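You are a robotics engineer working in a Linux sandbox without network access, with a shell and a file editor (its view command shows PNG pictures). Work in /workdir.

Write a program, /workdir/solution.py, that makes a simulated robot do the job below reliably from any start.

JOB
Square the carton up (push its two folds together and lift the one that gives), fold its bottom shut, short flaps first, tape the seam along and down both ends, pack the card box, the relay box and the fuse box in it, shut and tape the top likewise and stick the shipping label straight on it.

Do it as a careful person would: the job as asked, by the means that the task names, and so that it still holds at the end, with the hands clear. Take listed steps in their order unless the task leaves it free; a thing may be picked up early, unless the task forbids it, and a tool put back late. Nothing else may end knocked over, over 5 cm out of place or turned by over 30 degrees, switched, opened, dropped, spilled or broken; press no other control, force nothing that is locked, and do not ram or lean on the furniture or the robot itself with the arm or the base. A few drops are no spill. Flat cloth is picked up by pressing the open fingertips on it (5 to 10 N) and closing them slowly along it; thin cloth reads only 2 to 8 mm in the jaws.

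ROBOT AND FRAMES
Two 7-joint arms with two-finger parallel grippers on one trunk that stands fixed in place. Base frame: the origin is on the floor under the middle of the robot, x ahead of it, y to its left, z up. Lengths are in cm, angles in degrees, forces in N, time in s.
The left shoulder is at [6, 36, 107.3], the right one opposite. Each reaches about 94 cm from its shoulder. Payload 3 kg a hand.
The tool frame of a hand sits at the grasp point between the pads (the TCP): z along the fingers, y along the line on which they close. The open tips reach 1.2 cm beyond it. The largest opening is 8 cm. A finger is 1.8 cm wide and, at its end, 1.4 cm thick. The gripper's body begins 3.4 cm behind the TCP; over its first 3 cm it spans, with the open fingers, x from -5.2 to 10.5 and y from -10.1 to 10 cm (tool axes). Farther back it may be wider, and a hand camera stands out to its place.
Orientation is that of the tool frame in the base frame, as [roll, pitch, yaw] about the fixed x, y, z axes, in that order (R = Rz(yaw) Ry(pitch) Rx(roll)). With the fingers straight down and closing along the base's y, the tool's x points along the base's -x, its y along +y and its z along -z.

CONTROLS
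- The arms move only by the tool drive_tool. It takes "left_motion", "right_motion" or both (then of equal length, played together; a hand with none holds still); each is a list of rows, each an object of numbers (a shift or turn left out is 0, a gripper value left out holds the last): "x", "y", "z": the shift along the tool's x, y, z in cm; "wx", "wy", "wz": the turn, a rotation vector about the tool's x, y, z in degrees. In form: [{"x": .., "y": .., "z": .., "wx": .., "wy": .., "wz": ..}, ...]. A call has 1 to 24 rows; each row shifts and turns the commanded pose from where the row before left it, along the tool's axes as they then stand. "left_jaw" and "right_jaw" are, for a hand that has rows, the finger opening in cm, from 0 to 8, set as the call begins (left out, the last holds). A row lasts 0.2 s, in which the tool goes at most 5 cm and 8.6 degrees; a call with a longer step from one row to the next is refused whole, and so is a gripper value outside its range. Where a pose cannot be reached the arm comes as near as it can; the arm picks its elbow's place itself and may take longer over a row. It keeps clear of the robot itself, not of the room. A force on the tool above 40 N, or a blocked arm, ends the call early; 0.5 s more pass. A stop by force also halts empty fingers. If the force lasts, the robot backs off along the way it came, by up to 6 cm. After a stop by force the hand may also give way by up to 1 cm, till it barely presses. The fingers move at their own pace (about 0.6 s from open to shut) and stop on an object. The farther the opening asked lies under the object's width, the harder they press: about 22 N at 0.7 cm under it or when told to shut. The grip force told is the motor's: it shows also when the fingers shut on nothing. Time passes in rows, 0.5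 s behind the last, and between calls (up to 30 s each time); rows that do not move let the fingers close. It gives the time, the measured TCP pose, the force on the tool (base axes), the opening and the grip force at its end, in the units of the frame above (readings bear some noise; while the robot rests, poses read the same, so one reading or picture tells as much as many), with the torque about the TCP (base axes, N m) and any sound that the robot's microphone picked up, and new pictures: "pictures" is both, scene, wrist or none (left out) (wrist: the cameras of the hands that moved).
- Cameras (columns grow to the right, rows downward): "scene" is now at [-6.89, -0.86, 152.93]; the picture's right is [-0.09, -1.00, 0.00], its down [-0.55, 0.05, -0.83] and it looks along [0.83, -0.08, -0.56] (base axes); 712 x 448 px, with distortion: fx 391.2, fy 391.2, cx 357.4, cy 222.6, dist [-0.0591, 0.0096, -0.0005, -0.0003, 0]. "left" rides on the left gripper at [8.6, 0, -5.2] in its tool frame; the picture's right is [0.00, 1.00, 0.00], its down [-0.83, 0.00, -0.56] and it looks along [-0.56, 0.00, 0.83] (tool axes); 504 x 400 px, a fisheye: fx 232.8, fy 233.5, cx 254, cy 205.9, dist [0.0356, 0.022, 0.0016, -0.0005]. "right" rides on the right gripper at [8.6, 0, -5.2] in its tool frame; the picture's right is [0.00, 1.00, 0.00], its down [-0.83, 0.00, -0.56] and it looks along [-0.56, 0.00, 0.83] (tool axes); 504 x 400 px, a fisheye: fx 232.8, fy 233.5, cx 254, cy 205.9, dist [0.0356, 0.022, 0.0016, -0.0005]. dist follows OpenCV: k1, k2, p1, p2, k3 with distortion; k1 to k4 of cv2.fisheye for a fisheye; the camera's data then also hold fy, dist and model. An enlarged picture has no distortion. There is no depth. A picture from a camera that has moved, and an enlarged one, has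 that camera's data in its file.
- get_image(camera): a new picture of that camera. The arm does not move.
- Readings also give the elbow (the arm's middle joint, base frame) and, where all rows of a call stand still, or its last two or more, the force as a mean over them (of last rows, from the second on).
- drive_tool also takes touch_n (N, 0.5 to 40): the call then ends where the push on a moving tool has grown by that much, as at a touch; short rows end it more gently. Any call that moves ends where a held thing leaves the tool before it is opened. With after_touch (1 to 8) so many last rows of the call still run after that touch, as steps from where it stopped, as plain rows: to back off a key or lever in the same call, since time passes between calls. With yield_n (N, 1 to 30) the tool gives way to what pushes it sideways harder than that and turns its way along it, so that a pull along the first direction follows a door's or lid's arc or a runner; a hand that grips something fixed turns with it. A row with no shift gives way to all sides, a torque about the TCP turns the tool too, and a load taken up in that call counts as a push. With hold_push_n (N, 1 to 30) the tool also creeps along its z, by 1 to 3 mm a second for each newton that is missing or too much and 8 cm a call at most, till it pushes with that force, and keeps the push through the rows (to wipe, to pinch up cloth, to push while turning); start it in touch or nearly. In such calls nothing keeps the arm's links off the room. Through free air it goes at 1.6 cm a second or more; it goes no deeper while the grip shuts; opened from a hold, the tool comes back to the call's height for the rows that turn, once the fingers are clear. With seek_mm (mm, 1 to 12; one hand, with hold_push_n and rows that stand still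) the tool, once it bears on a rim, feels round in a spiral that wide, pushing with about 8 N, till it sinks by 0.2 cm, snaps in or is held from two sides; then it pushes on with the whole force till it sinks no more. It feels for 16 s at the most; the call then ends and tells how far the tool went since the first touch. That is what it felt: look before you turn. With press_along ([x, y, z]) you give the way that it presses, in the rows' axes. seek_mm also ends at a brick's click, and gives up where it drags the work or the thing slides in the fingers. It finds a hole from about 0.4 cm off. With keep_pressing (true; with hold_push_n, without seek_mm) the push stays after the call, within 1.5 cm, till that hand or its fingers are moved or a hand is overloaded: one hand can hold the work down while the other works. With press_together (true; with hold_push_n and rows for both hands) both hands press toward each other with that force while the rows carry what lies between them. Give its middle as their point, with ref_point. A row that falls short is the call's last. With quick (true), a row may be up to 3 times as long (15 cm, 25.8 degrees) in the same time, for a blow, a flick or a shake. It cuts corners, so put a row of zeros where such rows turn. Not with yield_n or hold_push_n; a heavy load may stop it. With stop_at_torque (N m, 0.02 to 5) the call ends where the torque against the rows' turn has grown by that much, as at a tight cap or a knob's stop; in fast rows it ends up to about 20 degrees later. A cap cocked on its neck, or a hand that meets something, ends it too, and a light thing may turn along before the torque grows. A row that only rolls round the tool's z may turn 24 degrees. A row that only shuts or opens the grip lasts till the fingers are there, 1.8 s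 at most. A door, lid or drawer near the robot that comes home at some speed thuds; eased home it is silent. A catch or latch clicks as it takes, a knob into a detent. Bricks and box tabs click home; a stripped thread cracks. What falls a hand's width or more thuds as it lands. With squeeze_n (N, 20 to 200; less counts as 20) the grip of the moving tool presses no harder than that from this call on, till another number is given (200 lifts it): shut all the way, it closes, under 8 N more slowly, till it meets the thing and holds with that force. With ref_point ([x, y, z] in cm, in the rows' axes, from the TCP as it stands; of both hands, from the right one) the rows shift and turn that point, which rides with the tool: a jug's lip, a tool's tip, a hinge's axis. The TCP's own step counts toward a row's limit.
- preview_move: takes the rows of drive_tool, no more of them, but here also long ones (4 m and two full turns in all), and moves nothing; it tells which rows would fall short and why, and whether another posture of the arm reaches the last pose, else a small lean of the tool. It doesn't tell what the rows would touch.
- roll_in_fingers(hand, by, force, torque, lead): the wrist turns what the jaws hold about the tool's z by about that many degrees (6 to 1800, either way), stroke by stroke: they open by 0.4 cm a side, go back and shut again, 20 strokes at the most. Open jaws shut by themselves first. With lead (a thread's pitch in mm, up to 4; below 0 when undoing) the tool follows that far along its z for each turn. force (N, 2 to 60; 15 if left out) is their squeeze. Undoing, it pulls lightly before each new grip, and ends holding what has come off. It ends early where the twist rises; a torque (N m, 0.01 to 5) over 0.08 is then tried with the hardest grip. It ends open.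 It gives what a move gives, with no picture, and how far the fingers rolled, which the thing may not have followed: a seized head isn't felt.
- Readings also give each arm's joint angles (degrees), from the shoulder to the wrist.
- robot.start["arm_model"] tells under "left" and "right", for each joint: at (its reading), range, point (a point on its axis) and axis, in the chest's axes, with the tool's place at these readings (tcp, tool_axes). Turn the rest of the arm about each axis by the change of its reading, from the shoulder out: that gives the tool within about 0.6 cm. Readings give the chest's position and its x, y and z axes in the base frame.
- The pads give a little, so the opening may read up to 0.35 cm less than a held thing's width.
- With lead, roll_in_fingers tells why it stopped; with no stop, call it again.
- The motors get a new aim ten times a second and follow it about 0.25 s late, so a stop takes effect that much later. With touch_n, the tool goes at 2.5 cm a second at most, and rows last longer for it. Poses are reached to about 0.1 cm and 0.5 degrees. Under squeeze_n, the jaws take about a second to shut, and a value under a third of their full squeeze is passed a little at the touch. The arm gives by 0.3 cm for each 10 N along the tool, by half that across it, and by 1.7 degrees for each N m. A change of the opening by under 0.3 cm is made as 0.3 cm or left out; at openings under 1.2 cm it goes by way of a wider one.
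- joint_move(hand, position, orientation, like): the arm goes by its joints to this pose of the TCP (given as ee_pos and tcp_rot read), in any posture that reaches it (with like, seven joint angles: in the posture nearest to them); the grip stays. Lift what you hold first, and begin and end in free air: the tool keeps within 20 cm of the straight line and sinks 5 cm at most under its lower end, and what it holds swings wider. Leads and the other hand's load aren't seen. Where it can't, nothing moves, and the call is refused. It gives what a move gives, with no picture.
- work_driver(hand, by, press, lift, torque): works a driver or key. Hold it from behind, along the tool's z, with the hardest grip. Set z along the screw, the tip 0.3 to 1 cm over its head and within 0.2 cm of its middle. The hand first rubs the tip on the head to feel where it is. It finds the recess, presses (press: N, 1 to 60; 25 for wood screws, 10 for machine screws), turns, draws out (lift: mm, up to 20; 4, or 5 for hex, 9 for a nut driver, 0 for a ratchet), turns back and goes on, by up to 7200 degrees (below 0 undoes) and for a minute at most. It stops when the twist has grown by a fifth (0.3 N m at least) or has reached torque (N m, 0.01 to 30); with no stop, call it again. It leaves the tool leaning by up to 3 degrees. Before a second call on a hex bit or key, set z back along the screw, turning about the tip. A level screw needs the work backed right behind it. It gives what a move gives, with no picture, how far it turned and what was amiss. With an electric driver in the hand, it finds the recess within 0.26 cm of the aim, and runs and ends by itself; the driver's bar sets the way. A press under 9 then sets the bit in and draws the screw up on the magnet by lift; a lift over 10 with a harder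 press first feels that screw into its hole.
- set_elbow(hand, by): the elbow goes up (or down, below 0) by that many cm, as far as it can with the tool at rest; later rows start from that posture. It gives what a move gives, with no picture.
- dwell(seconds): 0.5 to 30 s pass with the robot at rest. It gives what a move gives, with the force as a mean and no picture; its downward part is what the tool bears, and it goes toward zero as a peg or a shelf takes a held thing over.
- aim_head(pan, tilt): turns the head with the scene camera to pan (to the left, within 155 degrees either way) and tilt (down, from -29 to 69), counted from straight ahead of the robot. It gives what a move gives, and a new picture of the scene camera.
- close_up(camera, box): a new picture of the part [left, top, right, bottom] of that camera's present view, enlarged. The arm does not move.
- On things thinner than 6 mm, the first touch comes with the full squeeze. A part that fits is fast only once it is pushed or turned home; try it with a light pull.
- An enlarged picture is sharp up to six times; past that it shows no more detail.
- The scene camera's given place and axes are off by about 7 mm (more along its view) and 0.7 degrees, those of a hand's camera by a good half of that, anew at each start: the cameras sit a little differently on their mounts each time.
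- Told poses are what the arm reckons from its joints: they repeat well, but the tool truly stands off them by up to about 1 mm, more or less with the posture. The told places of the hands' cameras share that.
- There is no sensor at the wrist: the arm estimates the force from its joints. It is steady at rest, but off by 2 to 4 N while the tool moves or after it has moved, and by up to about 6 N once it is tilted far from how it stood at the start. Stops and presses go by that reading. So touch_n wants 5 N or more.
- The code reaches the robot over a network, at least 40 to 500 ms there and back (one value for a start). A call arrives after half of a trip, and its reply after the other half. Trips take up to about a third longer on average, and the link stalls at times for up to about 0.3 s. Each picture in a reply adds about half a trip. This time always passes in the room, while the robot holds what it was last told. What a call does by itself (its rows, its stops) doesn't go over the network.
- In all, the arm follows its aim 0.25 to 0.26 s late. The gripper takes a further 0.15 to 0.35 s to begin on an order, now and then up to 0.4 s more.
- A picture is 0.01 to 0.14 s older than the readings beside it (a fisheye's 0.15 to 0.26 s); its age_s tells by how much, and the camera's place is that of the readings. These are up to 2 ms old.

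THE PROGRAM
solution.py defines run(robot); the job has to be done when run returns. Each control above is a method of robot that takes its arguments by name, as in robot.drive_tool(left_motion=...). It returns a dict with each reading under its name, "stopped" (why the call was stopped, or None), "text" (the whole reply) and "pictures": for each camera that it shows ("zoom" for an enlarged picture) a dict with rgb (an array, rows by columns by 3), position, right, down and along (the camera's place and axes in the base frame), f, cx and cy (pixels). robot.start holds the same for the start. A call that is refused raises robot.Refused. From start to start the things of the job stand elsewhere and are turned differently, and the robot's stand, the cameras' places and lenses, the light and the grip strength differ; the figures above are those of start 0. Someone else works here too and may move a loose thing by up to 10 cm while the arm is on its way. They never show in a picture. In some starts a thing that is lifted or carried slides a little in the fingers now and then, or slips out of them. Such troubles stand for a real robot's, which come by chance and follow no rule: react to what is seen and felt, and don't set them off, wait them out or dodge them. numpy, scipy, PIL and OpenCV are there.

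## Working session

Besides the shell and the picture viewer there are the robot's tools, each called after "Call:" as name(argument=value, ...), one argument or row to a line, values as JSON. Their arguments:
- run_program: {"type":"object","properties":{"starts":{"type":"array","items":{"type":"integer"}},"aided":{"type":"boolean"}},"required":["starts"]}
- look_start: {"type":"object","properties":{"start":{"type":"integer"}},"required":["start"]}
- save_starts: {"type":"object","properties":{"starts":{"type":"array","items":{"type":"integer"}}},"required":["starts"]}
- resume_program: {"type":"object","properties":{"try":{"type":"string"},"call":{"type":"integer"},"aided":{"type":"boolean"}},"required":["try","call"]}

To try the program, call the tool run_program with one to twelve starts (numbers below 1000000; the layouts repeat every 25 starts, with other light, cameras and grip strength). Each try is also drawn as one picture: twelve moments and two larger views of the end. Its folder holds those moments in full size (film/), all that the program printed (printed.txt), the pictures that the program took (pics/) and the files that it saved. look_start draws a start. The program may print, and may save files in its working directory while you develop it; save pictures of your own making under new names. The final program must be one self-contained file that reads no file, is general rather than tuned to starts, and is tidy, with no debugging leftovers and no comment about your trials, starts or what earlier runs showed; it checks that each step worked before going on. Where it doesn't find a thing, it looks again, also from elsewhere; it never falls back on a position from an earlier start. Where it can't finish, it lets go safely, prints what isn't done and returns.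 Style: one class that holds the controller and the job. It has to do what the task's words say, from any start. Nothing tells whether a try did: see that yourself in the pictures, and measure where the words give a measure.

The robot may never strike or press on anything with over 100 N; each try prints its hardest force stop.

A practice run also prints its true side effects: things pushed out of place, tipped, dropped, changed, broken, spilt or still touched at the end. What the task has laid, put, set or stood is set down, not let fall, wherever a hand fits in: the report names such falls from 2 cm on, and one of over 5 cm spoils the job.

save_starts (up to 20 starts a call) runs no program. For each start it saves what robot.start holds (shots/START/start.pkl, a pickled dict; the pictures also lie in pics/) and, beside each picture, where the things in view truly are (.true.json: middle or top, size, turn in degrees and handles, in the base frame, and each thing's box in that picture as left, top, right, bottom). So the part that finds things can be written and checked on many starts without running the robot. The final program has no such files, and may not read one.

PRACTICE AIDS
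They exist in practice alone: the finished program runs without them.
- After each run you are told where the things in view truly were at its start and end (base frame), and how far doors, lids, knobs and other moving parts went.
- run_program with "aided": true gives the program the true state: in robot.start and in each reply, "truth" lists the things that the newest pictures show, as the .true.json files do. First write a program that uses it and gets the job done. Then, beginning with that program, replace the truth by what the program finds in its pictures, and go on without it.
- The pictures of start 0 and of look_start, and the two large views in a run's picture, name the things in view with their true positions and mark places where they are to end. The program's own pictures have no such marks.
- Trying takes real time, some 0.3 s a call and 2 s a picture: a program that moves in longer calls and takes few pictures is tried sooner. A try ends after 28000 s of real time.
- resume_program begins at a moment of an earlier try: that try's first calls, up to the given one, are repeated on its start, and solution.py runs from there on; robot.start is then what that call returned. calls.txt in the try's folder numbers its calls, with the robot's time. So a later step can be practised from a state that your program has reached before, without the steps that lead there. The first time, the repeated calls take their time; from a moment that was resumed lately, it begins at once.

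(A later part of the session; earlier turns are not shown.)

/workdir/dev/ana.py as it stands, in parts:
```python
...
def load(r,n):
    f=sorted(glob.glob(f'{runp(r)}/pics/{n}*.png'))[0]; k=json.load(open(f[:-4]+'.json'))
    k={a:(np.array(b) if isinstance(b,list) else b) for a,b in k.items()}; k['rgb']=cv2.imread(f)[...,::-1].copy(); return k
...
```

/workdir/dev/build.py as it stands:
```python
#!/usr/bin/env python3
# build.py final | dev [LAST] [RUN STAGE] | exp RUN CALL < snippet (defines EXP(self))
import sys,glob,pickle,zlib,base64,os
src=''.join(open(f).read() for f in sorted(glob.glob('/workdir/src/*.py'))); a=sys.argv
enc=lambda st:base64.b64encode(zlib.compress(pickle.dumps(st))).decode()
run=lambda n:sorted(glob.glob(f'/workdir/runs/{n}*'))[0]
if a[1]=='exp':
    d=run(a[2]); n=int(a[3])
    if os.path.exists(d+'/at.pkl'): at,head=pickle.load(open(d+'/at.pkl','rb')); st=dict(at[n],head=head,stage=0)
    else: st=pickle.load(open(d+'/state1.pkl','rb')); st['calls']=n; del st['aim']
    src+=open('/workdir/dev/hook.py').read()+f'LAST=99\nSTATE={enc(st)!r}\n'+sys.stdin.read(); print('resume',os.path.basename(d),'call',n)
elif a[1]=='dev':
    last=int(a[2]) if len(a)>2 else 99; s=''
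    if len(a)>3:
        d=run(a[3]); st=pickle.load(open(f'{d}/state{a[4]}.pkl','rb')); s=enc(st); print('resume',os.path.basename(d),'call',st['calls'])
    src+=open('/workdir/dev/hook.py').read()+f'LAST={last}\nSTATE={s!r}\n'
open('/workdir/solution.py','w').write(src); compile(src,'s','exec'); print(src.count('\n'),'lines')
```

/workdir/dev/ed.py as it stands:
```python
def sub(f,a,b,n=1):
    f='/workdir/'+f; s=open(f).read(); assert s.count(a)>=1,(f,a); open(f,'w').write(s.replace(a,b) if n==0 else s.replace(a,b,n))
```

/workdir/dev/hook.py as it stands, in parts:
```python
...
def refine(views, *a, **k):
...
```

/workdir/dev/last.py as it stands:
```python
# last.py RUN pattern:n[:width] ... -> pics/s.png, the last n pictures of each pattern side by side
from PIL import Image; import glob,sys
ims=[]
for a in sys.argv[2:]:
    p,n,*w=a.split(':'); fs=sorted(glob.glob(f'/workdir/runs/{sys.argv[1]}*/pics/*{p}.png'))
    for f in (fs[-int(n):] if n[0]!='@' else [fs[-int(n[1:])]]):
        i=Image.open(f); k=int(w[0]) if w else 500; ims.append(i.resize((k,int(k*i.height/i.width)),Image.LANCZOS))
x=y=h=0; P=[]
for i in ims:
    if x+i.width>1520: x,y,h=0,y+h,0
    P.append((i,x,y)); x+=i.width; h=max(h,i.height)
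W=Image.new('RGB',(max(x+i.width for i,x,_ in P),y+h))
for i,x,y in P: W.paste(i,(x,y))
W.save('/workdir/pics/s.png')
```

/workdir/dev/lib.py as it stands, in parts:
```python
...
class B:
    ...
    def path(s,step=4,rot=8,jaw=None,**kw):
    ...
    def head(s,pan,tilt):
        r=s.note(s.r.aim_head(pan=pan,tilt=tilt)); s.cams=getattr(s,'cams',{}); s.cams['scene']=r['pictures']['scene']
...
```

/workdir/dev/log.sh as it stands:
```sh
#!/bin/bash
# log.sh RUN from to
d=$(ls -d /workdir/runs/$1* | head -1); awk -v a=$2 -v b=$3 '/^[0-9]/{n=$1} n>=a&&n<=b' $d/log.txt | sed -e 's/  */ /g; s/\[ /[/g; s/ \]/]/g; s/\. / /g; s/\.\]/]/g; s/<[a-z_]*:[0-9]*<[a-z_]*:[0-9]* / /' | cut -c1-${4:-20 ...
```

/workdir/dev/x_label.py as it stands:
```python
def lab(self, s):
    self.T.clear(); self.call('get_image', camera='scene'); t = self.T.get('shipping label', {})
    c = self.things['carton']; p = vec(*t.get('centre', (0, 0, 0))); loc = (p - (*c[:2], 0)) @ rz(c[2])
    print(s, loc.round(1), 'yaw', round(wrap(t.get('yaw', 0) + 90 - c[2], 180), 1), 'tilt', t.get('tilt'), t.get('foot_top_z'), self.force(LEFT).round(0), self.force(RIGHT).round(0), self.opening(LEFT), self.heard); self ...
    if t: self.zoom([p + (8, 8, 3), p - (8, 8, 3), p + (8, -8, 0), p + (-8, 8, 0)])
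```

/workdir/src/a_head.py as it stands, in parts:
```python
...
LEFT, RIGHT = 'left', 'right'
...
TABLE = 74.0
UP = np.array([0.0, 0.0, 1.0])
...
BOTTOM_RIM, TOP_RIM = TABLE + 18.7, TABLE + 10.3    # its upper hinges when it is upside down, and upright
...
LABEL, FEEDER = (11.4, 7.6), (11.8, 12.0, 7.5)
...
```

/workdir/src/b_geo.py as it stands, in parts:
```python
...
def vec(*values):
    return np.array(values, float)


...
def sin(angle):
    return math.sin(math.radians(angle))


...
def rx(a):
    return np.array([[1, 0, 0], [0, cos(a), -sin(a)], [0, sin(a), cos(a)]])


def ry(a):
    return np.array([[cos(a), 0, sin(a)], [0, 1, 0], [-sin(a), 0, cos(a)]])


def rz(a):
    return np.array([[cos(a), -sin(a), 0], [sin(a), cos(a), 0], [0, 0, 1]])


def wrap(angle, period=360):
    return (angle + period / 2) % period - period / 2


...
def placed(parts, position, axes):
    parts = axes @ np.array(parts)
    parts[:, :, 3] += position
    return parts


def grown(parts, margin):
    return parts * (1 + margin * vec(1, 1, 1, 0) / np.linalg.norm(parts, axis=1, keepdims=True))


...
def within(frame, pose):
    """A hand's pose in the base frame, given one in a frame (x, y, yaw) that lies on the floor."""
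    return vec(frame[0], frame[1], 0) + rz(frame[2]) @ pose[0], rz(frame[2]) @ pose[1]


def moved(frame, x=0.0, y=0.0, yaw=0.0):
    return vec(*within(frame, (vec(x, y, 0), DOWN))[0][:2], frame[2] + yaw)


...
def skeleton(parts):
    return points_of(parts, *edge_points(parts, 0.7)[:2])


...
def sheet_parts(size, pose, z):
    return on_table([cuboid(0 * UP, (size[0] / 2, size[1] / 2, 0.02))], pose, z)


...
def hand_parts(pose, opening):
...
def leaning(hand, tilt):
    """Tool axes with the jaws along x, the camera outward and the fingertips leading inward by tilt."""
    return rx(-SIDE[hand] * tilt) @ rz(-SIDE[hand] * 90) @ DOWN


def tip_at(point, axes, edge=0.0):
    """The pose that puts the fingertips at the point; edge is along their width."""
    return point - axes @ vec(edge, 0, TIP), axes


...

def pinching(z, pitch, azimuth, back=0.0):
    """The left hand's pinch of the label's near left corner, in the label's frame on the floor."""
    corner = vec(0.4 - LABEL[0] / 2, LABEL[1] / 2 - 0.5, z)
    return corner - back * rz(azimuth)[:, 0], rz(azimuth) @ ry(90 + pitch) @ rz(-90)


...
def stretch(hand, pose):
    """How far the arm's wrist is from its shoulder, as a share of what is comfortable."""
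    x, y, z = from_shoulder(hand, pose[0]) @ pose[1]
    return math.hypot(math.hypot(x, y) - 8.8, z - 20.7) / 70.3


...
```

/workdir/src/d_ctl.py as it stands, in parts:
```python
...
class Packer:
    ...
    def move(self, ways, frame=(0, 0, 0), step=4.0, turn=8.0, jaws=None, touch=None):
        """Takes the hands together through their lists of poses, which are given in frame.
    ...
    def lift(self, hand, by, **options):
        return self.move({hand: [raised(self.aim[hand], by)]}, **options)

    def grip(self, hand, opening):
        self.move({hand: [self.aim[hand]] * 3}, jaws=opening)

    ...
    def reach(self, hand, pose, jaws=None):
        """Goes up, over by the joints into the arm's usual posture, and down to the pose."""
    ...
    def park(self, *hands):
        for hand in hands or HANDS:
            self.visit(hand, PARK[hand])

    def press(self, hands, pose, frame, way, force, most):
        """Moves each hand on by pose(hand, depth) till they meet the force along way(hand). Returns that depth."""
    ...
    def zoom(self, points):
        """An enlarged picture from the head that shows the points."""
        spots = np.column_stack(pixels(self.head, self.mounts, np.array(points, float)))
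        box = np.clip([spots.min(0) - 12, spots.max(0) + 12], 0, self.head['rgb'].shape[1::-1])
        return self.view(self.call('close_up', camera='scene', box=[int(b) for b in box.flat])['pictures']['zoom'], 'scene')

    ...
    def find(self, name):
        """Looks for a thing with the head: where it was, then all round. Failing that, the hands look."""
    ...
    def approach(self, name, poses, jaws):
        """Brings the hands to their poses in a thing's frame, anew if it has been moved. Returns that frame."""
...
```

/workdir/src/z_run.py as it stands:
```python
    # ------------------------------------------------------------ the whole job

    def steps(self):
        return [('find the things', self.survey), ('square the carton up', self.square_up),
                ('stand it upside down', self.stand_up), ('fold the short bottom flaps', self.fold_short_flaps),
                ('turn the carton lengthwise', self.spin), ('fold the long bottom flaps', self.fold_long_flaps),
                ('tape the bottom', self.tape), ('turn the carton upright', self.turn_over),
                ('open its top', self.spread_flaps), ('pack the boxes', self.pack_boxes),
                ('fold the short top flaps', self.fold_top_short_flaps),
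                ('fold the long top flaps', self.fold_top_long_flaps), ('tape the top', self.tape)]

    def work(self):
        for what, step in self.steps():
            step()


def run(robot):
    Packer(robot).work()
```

Call:
resume_program(
  try="072_start0",
  call=470,
  aided=true,
)

```text
start 0: the program ran to its end; ended at 958 s after 37 calls; force stops 0; side effects: none; picture: runs/073_start0/film.png
truly, at the start (base frame, cm): card box middle [64.8, 27.5, 75.8], turned 29.0 degrees; carton inside top [72.0, -17.6, 82.8], turned -99.0 degrees; relay box middle [69.8, 1.3, 75.4], turned -180.0 degrees; fuse box middle [68.4, 10.9, 75.6], turned 76.0 degrees; shipping label middle [84.0, 4.9, 81.5], turned -79.0 degrees; carton back bottom flap middle [64.4, -33.5, 75.2], turned to 0.0 degrees (shut 90.0, open 0.0); carton front bottom flap middle [67.1, -16.8, 74.2], turned to 0.0 degrees (shut 90.0, open 0.0); carton right bottom flap middle [64.2, -37.0, 74.5], turned to -0.0 degrees (shut 90.0, open 0.0); carton left bottom flap middle [68.1, -13.3, 74.9], turned to 0.0 degrees (shut 90.0, open 0.0); carton back wall middle [73.6, -35.0, 75.2], turned to 178.0 degrees (shut 90.0, open 0.0); carton left wall middle [77.0, -14.8, 74.9], turned to 2.0 degrees (shut 90.0, open 0.0); label feeder middle [86.5, 5.4, 77.7], turned -79.0 degrees
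truly, at the end (base frame, cm): carton middle [68.9, -11.6, 79.2], turned -7.0 degrees; carton inside top [67.8, -20.2, 74.8], turned -7.0 degrees; shipping label middle [68.0, -15.5, 84.5], turned -101.0 degrees
truly, parts that move: carton back bottom flap turns from 90 (shut) to 0 (open) degrees: 0 at the start, 0 to 0 on the way, 0 at the end; carton front bottom flap turns from 90 (shut) to 0 (open) degrees: 0 at the start, 0 to 90 on the way, 90 at the end; carton right bottom flap turns from 90 (shut) to 0 (open) degrees: -0 at the start, -0 to -0 on the way, -0 at the end; carton left bottom flap turns from 90 (shut) to 0 (open) degrees: 0 at the start, 0 to 0 on the way, 0 at the end; carton back wall turns from 90 (shut) to 0 (open) degrees: 178 at the start, 90.4 to 178 on the way, 90.4 at the end; carton left wall turns from 90 (shut) to 0 (open) degrees: 2 at the start, 2 to 89.6 on the way, 89.6 at the end; carton front top flap turns from 90 (shut) to 0 (open) degrees: 90.3 at the start, 90.2 to 90.3 on the way, 90.2 at the end; carton left top flap turns from 90 (shut) to 0 (open) degrees: 90 at the start, 90 to 90 on the way, 90 at the end
   fit label l [84.   4.8 10.4] 1.00 err [-0.  -0.1 -0.6]
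shut [13.  27.1 82.5] yaw 18.6 tilt 0 [81.5, 83.5] [ 6. -3.  4.] [2. 2. 1.] 0.12 
hover [-0.2  4.3 85.8] yaw -3.4 tilt 15 [84.4, 87.2] [2. 0. 1.] [ 0.  1. -1.] 0.03 
484
0.964
pressed [-0.2  4.4 85.8] yaw -3.4 tilt 25 [84.4, 87.1] [ 4. -1. -2.] [-0.  4.  9.] 0.03 
open [-0.2  4.4 85.7] yaw -3.4 tilt 23 [84.4, 86.9] [ 3.  1. -1.] [-0.  4.  9.] 1.33 
out [-0.3  4.7 84.7] yaw -3.4 tilt 4 [84.4, 84.9] [ 4. -3. -0.] [-0.  4.  9.] 1.33 
free [-0.3  4.7 84.5] yaw -3.4 tilt 0 [84.4, 84.5] [ 3.  0. -1.] [2. 1. 0.] 1.33 
507
== 0 exp: call 507 t 957 real 74
```

```bash
cd /workdir; python3 dev/last.py 073 zoom:6:370 left:1:370
```

```text
(no output)
```

View /workdir/pics/s.png

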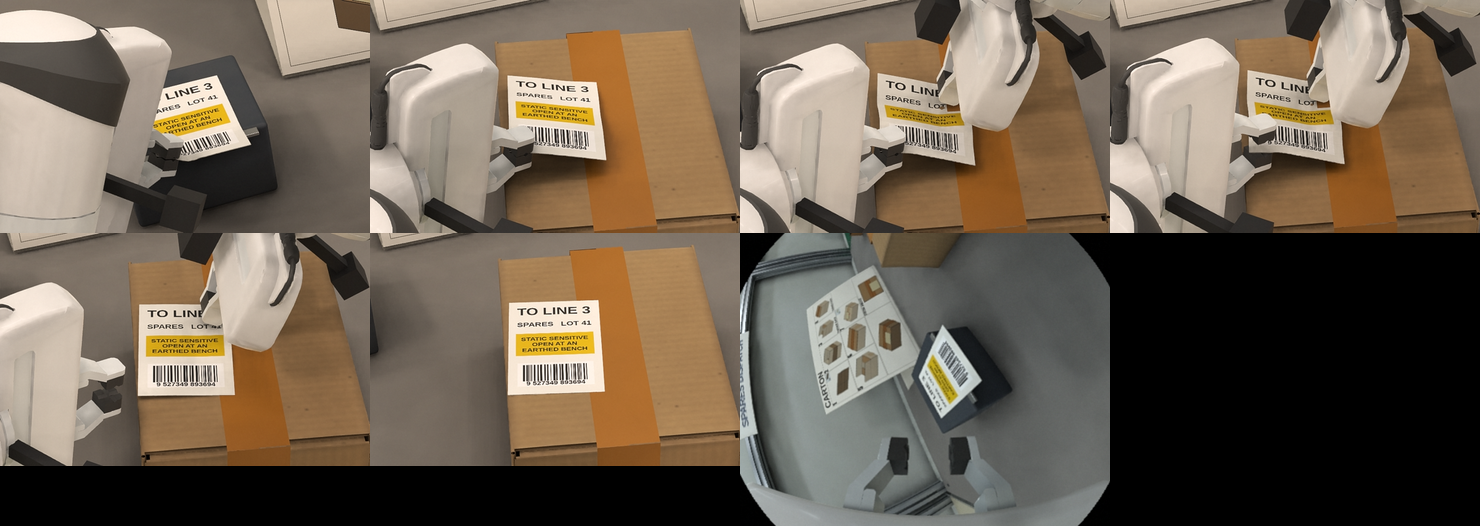

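```bash
cd /workdir
cat > dev/t4.py <<'E'
import sys,json; sys.path.insert(0,'/workdir/dev')
exec(open('/workdir/src/a_head.py').read()+open('/workdir/src/b_geo.py').read())
import glob
for s in range(25):
    T={}
    for f in glob.glob(f'/workdir/shots/{s}/pics/*.true.json'):
        for t in json.load(open(f))['things']: T[t['name']]=t
    t=T.get('shipping label')
    if not t: print(s,'none'); continue
    L=vec(*t['centre'][:2],wrap(t['yaw']+90)); M=np.diag([1,-1,1.]); Lm=L*(1,-1,-1)
    print(s,L,'left',*['%.2f'%stretch(LEFT,within(L,pinching(82,32,a))) for a in (-60,-45,-30)],'right',*['%.2f'%stretch(LEFT,within(Lm,pinching(82,32,a))) for a in (-60,-45,-30)])
E
python3 dev/t4.py
```

```text
0 [84.   4.9 11. ] left 0.84 0.84 0.85 right 0.93 0.91 0.90
1 [86.8  1.   0. ] left 0.91 0.90 0.90 right 0.92 0.91 0.91
2 [86.3  7.1 13. ] left 0.86 0.86 0.87 right 0.97 0.95 0.94
3 [86.8  6.   0. ] left 0.89 0.88 0.88 right 0.95 0.94 0.94
4 [ 89.8   4.4 -28. ] left 1.04 0.99 0.96 right 0.98 0.97 0.97
5 [89.2  6.  -8. ] left 0.95 0.92 0.91 right 0.97 0.97 0.97
6 [88.3  2.1 35. ] left 0.92 0.92 0.92 right 1.07 1.02 0.98
7 [ 85.8  13.7 -11. ] left 0.90 0.86 0.84 right 0.98 0.98 0.98
8 [86.8 -3.4 -8. ] left 0.95 0.93 0.93 right 0.89 0.89 0.89
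9 [86.8 -4.   0. ] left 0.94 0.93 0.93 right 0.90 0.88 0.89
10 [86.8 11.   0. ] left 0.88 0.86 0.86 right 0.98 0.97 0.98
11 [89.2  9.4 20. ] left 0.89 0.89 0.89 right 1.04 1.01 1.00
12 [86.8  6.   0. ] left 0.89 0.88 0.88 right 0.95 0.94 0.94
13 [ 86.2  -3.9 -10. ] left 0.95 0.93 0.92 right 0.88 0.88 0.88
14 [ 82.9   9.6 -10. ] left 0.86 0.83 0.81 right 0.92 0.92 0.92
15 [86.8  1.   0. ] left 0.91 0.90 0.90 right 0.92 0.91 0.91
16 [88.6 -2.7  1. ] left 0.95 0.94 0.94 right 0.93 0.91 0.92
17 [85.8 -2.3  1. ] left 0.91 0.90 0.91 right 0.89 0.88 0.88
18 [88.8 -3.1 20. ] left 0.95 0.95 0.95 right 0.99 0.95 0.93
19 [86.6 -4.7 20. ] left 0.93 0.94 0.93 right 0.96 0.92 0.89
20 [86.8  6.   0. ] left 0.89 0.88 0.88 right 0.95 0.94 0.94
21 [85.  11.4  7. ] left 0.84 0.83 0.83 right 0.97 0.95 0.96
22 [88.   7.9 10. ] left 0.88 0.88 0.88 right 0.99 0.97 0.97
23 [88.  -3.7 18. ] left 0.94 0.95 0.94 right 0.97 0.93 0.91
24 [ 88.4  10.6 -11. ] left 0.94 0.90 0.88 right 0.99 0.99 0.99
```

```bash
cd /workdir; python3 - <<'E'
import sys; sys.path.insert(0,'dev')
from ed import sub
sub('src/b_geo.py','''def pinching(z, pitch, azimuth, back=0.0):
    """The left hand's pinch of the label's near left corner, in the label's frame on the floor."""
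    corner = vec(0.4 - LABEL[0] / 2, LABEL[1] / 2 - 0.5, z)
    return corner - back * rz(azimuth)[:, 0], rz(azimuth) @ ry(90 + pitch) @ rz(-90)
''','''def pinching(z, pitch, back=0.0):
    """The left hand's pinch of the label's near left corner, in the label's frame on the floor."""
    corner = vec(0.4 - LABEL[0] / 2, LABEL[1] / 2 - 0.5, z)
    return corner - back * rz(-45)[:, 0], rz(-45) @ ry(90 + pitch) @ rz(-90)
''')
open('src/j_label.py','w').write('''    # ------------------------------------------------------------ labelling

    def take_label(self):
        """Pinches the corner that juts out of the feeder."""
        z = TABLE + FEEDER[2] + 0.5
        self.find('label')
        label = self.approach('label', {LEFT: pinching(z + 8, 32, 5)}, 2.5)
        self.move({LEFT: [pinching(z, 32, 4)]}, label, step=2)
        if not self.move({LEFT: [pinching(z, 32)]}, label, step=1, touch=10):
            raise RuntimeError('something is in the way of the label')
        self.grip(LEFT, 0)
        self.move({LEFT: [pinching(z + 3, 28, 0.3), pinching(z + 12, 24, 2)]}, label, step=1)

    def label_error(self, spot, slope):
        """How far the label is off the spot (x, y, yaw), when it slopes down to the carton's top by so much."""
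        def shapes(trial):
            axes = rz(trial[2]) @ ry(trial[3]) @ rx(trial[4])
            middle = vec(*trial[:2], TOP_RIM + 0.2 + 7.5 * sin(slope))
            return [(placed(sheet_parts(LABEL, vec(0, 0, 0), 0), middle, axes), 'white')]

        guess, hand = (*spot, slope, slope), hand_parts(self.pose(LEFT), 0)
        view = self.zoom(skeleton(grown(shapes(guess)[0][0], 3)))
        pose, share = refine([view], self.mounts, shapes, guess, (3, 3, 15, 4, 4), (2.5, 1, 0.4), grown(hand, 0.4))
        if share < 0.5:
            raise RuntimeError('the label is not on the carton')
        return vec(*((pose[:3] - spot) @ rz(spot[2]))[:2], pose[2] - spot[2])

    def stick_label(self):
        """Lays the label straight on the left flap, tacks it with the right hand, lets go and rubs it down."""
        def rubbing(x, y, z):
            return tip_at(vec(x, y, top + z), leaning(RIGHT, 25), 0.9)

        top = TOP_RIM + 0.2
        self.take_label()
        frame = spot = moved(self.things['carton'], 0, 4.2)
        self.move({LEFT: [pinching(top + 10, 24)]}, frame, step=2.5)
        for _ in range(3):
            self.move({LEFT: [pinching(top + 6, 24), pinching(top + 2.5, 24)]}, frame, step=1)
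            error = self.label_error(spot, 10)
            print(error); lab(self, 'hover')
            if (abs(error) < (0.6, 0.3, 1.2)).all():
                break
            self.lift(LEFT, 3.5, step=1)
            frame = moved(frame, *-error)
        else:
            self.lift(LEFT, -3.5, step=1)
        self.reach(RIGHT, within(spot, rubbing(4.2, -2.5, 5)), 0)
        z = 0.8 - self.press([RIGHT], lambda _, depth: rubbing(4.2, -2.5, 0.8 - depth), spot, lambda _: -UP, 8, 2)
        self.move({LEFT: [pinching(top + 2.8, 24)] * 3}, frame, jaws=1.3)
        self.move({LEFT: [pinching(top + 2.8, 24, 4)]}, frame, step=0.6)
        self.park(LEFT)
        strokes = [(x, way * y) for x, way in zip(np.linspace(4.2, -4.2, 5), (1, -1, 1, -1, 1)) for y in (-3.3, 3.3)]
        self.move({RIGHT: [rubbing(x, y, z) for x, y in strokes]}, spot, step=0.8)
        self.find('carton')
        print(self.label_error(moved(self.things['carton'], 0, 4.2), 0)); lab(self, 'end')
        if (abs(self.label_error(moved(self.things['carton'], 0, 4.2), 0)) > (3, 1, 5)).any():
            raise RuntimeError('the label is not straight')

''')
sub('src/z_run.py',"('tape the top', self.tape)]","('tape the top', self.tape),\n                ('stick the label on', self.stick_label)]")
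E
cat dev/x_label.py >> dev/hook.py; python3 dev/build.py dev 14 071 13
```

```text
resume 071_start0 call 469
1386 lines
```

Call:
resume_program(
  try="071_start0",
  call=469,
  aided=true,
)

```text
start 0: the program ran to its end; ended at 927 s after 11 calls; force stops 0; side effects: sp label is still touched; picture: runs/074_start0/film.png
truly, at the start (base frame, cm): card box middle [64.8, 27.5, 75.8], turned 29.0 degrees; carton inside top [72.0, -17.6, 82.8], turned -99.0 degrees; relay box middle [69.8, 1.3, 75.4], turned -180.0 degrees; fuse box middle [68.4, 10.9, 75.6], turned 76.0 degrees; shipping label middle [84.0, 4.9, 81.5], turned -79.0 degrees; carton back bottom flap middle [64.4, -33.5, 75.2], turned to 0.0 degrees (shut 90.0, open 0.0); carton front bottom flap middle [67.1, -16.8, 74.2], turned to 0.0 degrees (shut 90.0, open 0.0); carton right bottom flap middle [64.2, -37.0, 74.5], turned to -0.0 degrees (shut 90.0, open 0.0); carton left bottom flap middle [68.1, -13.3, 74.9], turned to 0.0 degrees (shut 90.0, open 0.0); carton back wall middle [73.6, -35.0, 75.2], turned to 178.0 degrees (shut 90.0, open 0.0); carton left wall middle [77.0, -14.8, 74.9], turned to 2.0 degrees (shut 90.0, open 0.0); label feeder middle [86.5, 5.4, 77.7], turned -79.0 degrees
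truly, at the end (base frame, cm): carton middle [68.9, -11.6, 79.2], turned -7.0 degrees; shipping label middle [75.2, -3.3, 90.6], turned -95.0 degrees; carton front top flap middle [68.4, -15.9, 84.3], turned to 90.3 degrees (shut 90.0, open 0.0); carton left top flap middle [60.1, -19.2, 83.9], turned to 90.0 degrees (shut 90.0, open 0.0); label feeder middle [86.5, 5.4, 77.7], turned -79.0 degrees; carton front bottom flap middle [68.4, -15.9, 74.2], turned to 90.0 degrees (shut 90.0, open 0.0); carton back top flap middle [67.4, -24.5, 84.3], turned to 90.2 degrees (shut 90.0, open 0.0); carton right wall middle [80.0, -21.8, 79.2], turned to 89.6 degrees (shut 90.0, open 0.0); carton left wall middle [55.8, -18.6, 79.2], turned to 89.6 degrees (shut 90.0, open 0.0); carton back wall middle [66.8, -28.8, 79.2], turned to 90.4 degrees (shut 90.0, open 0.0)
truly, parts that move: carton back bottom flap turns from 90 (shut) to 0 (open) degrees: 0 at the start, 0 to 0 on the way, 0 at the end; carton front bottom flap turns from 90 (shut) to 0 (open) degrees: 0 at the start, 0 to 90 on the way, 90 at the end; carton right bottom flap turns from 90 (shut) to 0 (open) degrees: -0 at the start, -0 to -0 on the way, -0 at the end; carton left bottom flap turns from 90 (shut) to 0 (open) degrees: 0 at the start, 0 to 0 on the way, 0 at the end; carton back wall turns from 90 (shut) to 0 (open) degrees: 178 at the start, 90.4 to 178 on the way, 90.4 at the end; carton left wall turns from 90 (shut) to 0 (open) degrees: 2 at the start, 2 to 89.6 on the way, 89.6 at the end; carton front top flap turns from 90 (shut) to 0 (open) degrees: 90.3 at the start, 90.3 to 90.3 on the way, 90.3 at the end; carton left top flap turns from 90 (shut) to 0 (open) degrees: 90 at the start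, 90 to 90 on the way, 90 at the end
   fit label s [83.9  4.7 10.4] 1.00 err [-0.1 -0.2 -0.6]
   fit label l [84.   4.8 10.5] 1.00 err [-0.  -0.1 -0.5]
  #479 stick_label:1251 ['left hand out of reach, approached as far as the arm can: row 5 (row 5: joint 6 at its end (1 is at the shoulder); short by 1.3 cm and 1.0 degrees)']
FAILED stick the label on RuntimeError('the left hand fell short') [('work', 1358), ('stick_label', 1251), ('move', 563)]
bw=90 fb=90 lw=90 rw=90 ft=90 lt=90 bt=90
```

```bash
cd /workdir; dev/log.sh 074 470 530 120 | cut -c1-95; ls runs/074*/ | grep fit | tr '\n' ' '
```

```text
471 j reach:594 l [73.9 9.8 100] F[1 -1 -1] M[-0.28, 0.14, 0.25] w6.01 q[-20 38 48 117 10 -20 5
472 d reach:603 l [73.9 9.8 90] F[2 -1 0] M[-0.2, 0.36, 0.26] w2.51 q[-16 51 42 114 2 -29 51]
475 d take_label:1223<stick_label:1249 l [74.8 9.3 82] F[2 0 -0] M[-0.2, 0.32, 0.04] w2.51 q[-1
476 d take_label:1224<stick_label:1249 l [78.1 7 81.9] F[-1 -0 -1] M[-0.26, 0.08, 0.28] w2.51 q
477 d grip:577 l [78.2 7.1 82.7] F[-1 0 9] M[-0.48, -0.23, 0.03] w0.47 q[-9 66 39 96 -1 -28 48]
478 d take_label:1227<stick_label:1249 l [76.5 8.2 94] F[1 -1 -1] M[-0.14, 0.16, 0.11] w0.03 q[
479 d stick_label:1251 l [70.7 -0.9 94.4] F[1 -1 -1] M[-0.17, 0.16, 0.3] w0.03 q[-11 54 48 112 
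 > left hand out of reach, approached as far as the arm can: row 5 (row 5: joint 6 at its end (
fit470_0.jpg fit474_0.jpg 
```

```bash
cd /workdir && ls && wc -l src/*.py
```

```text
dev
pics
runs
shots
solution.py
src
start0
t_list.py
   42 src/a_head.py
  290 src/b_geo.py
  165 src/c_vis.py
  280 src/d_ctl.py
   92 src/e_box.py
  118 src/f_erect.py
   37 src/g_fold.py
   80 src/h_tape.py
  111 src/i_pack.py
   58 src/j_label.py
   19 src/z_run.py
 1292 total
```

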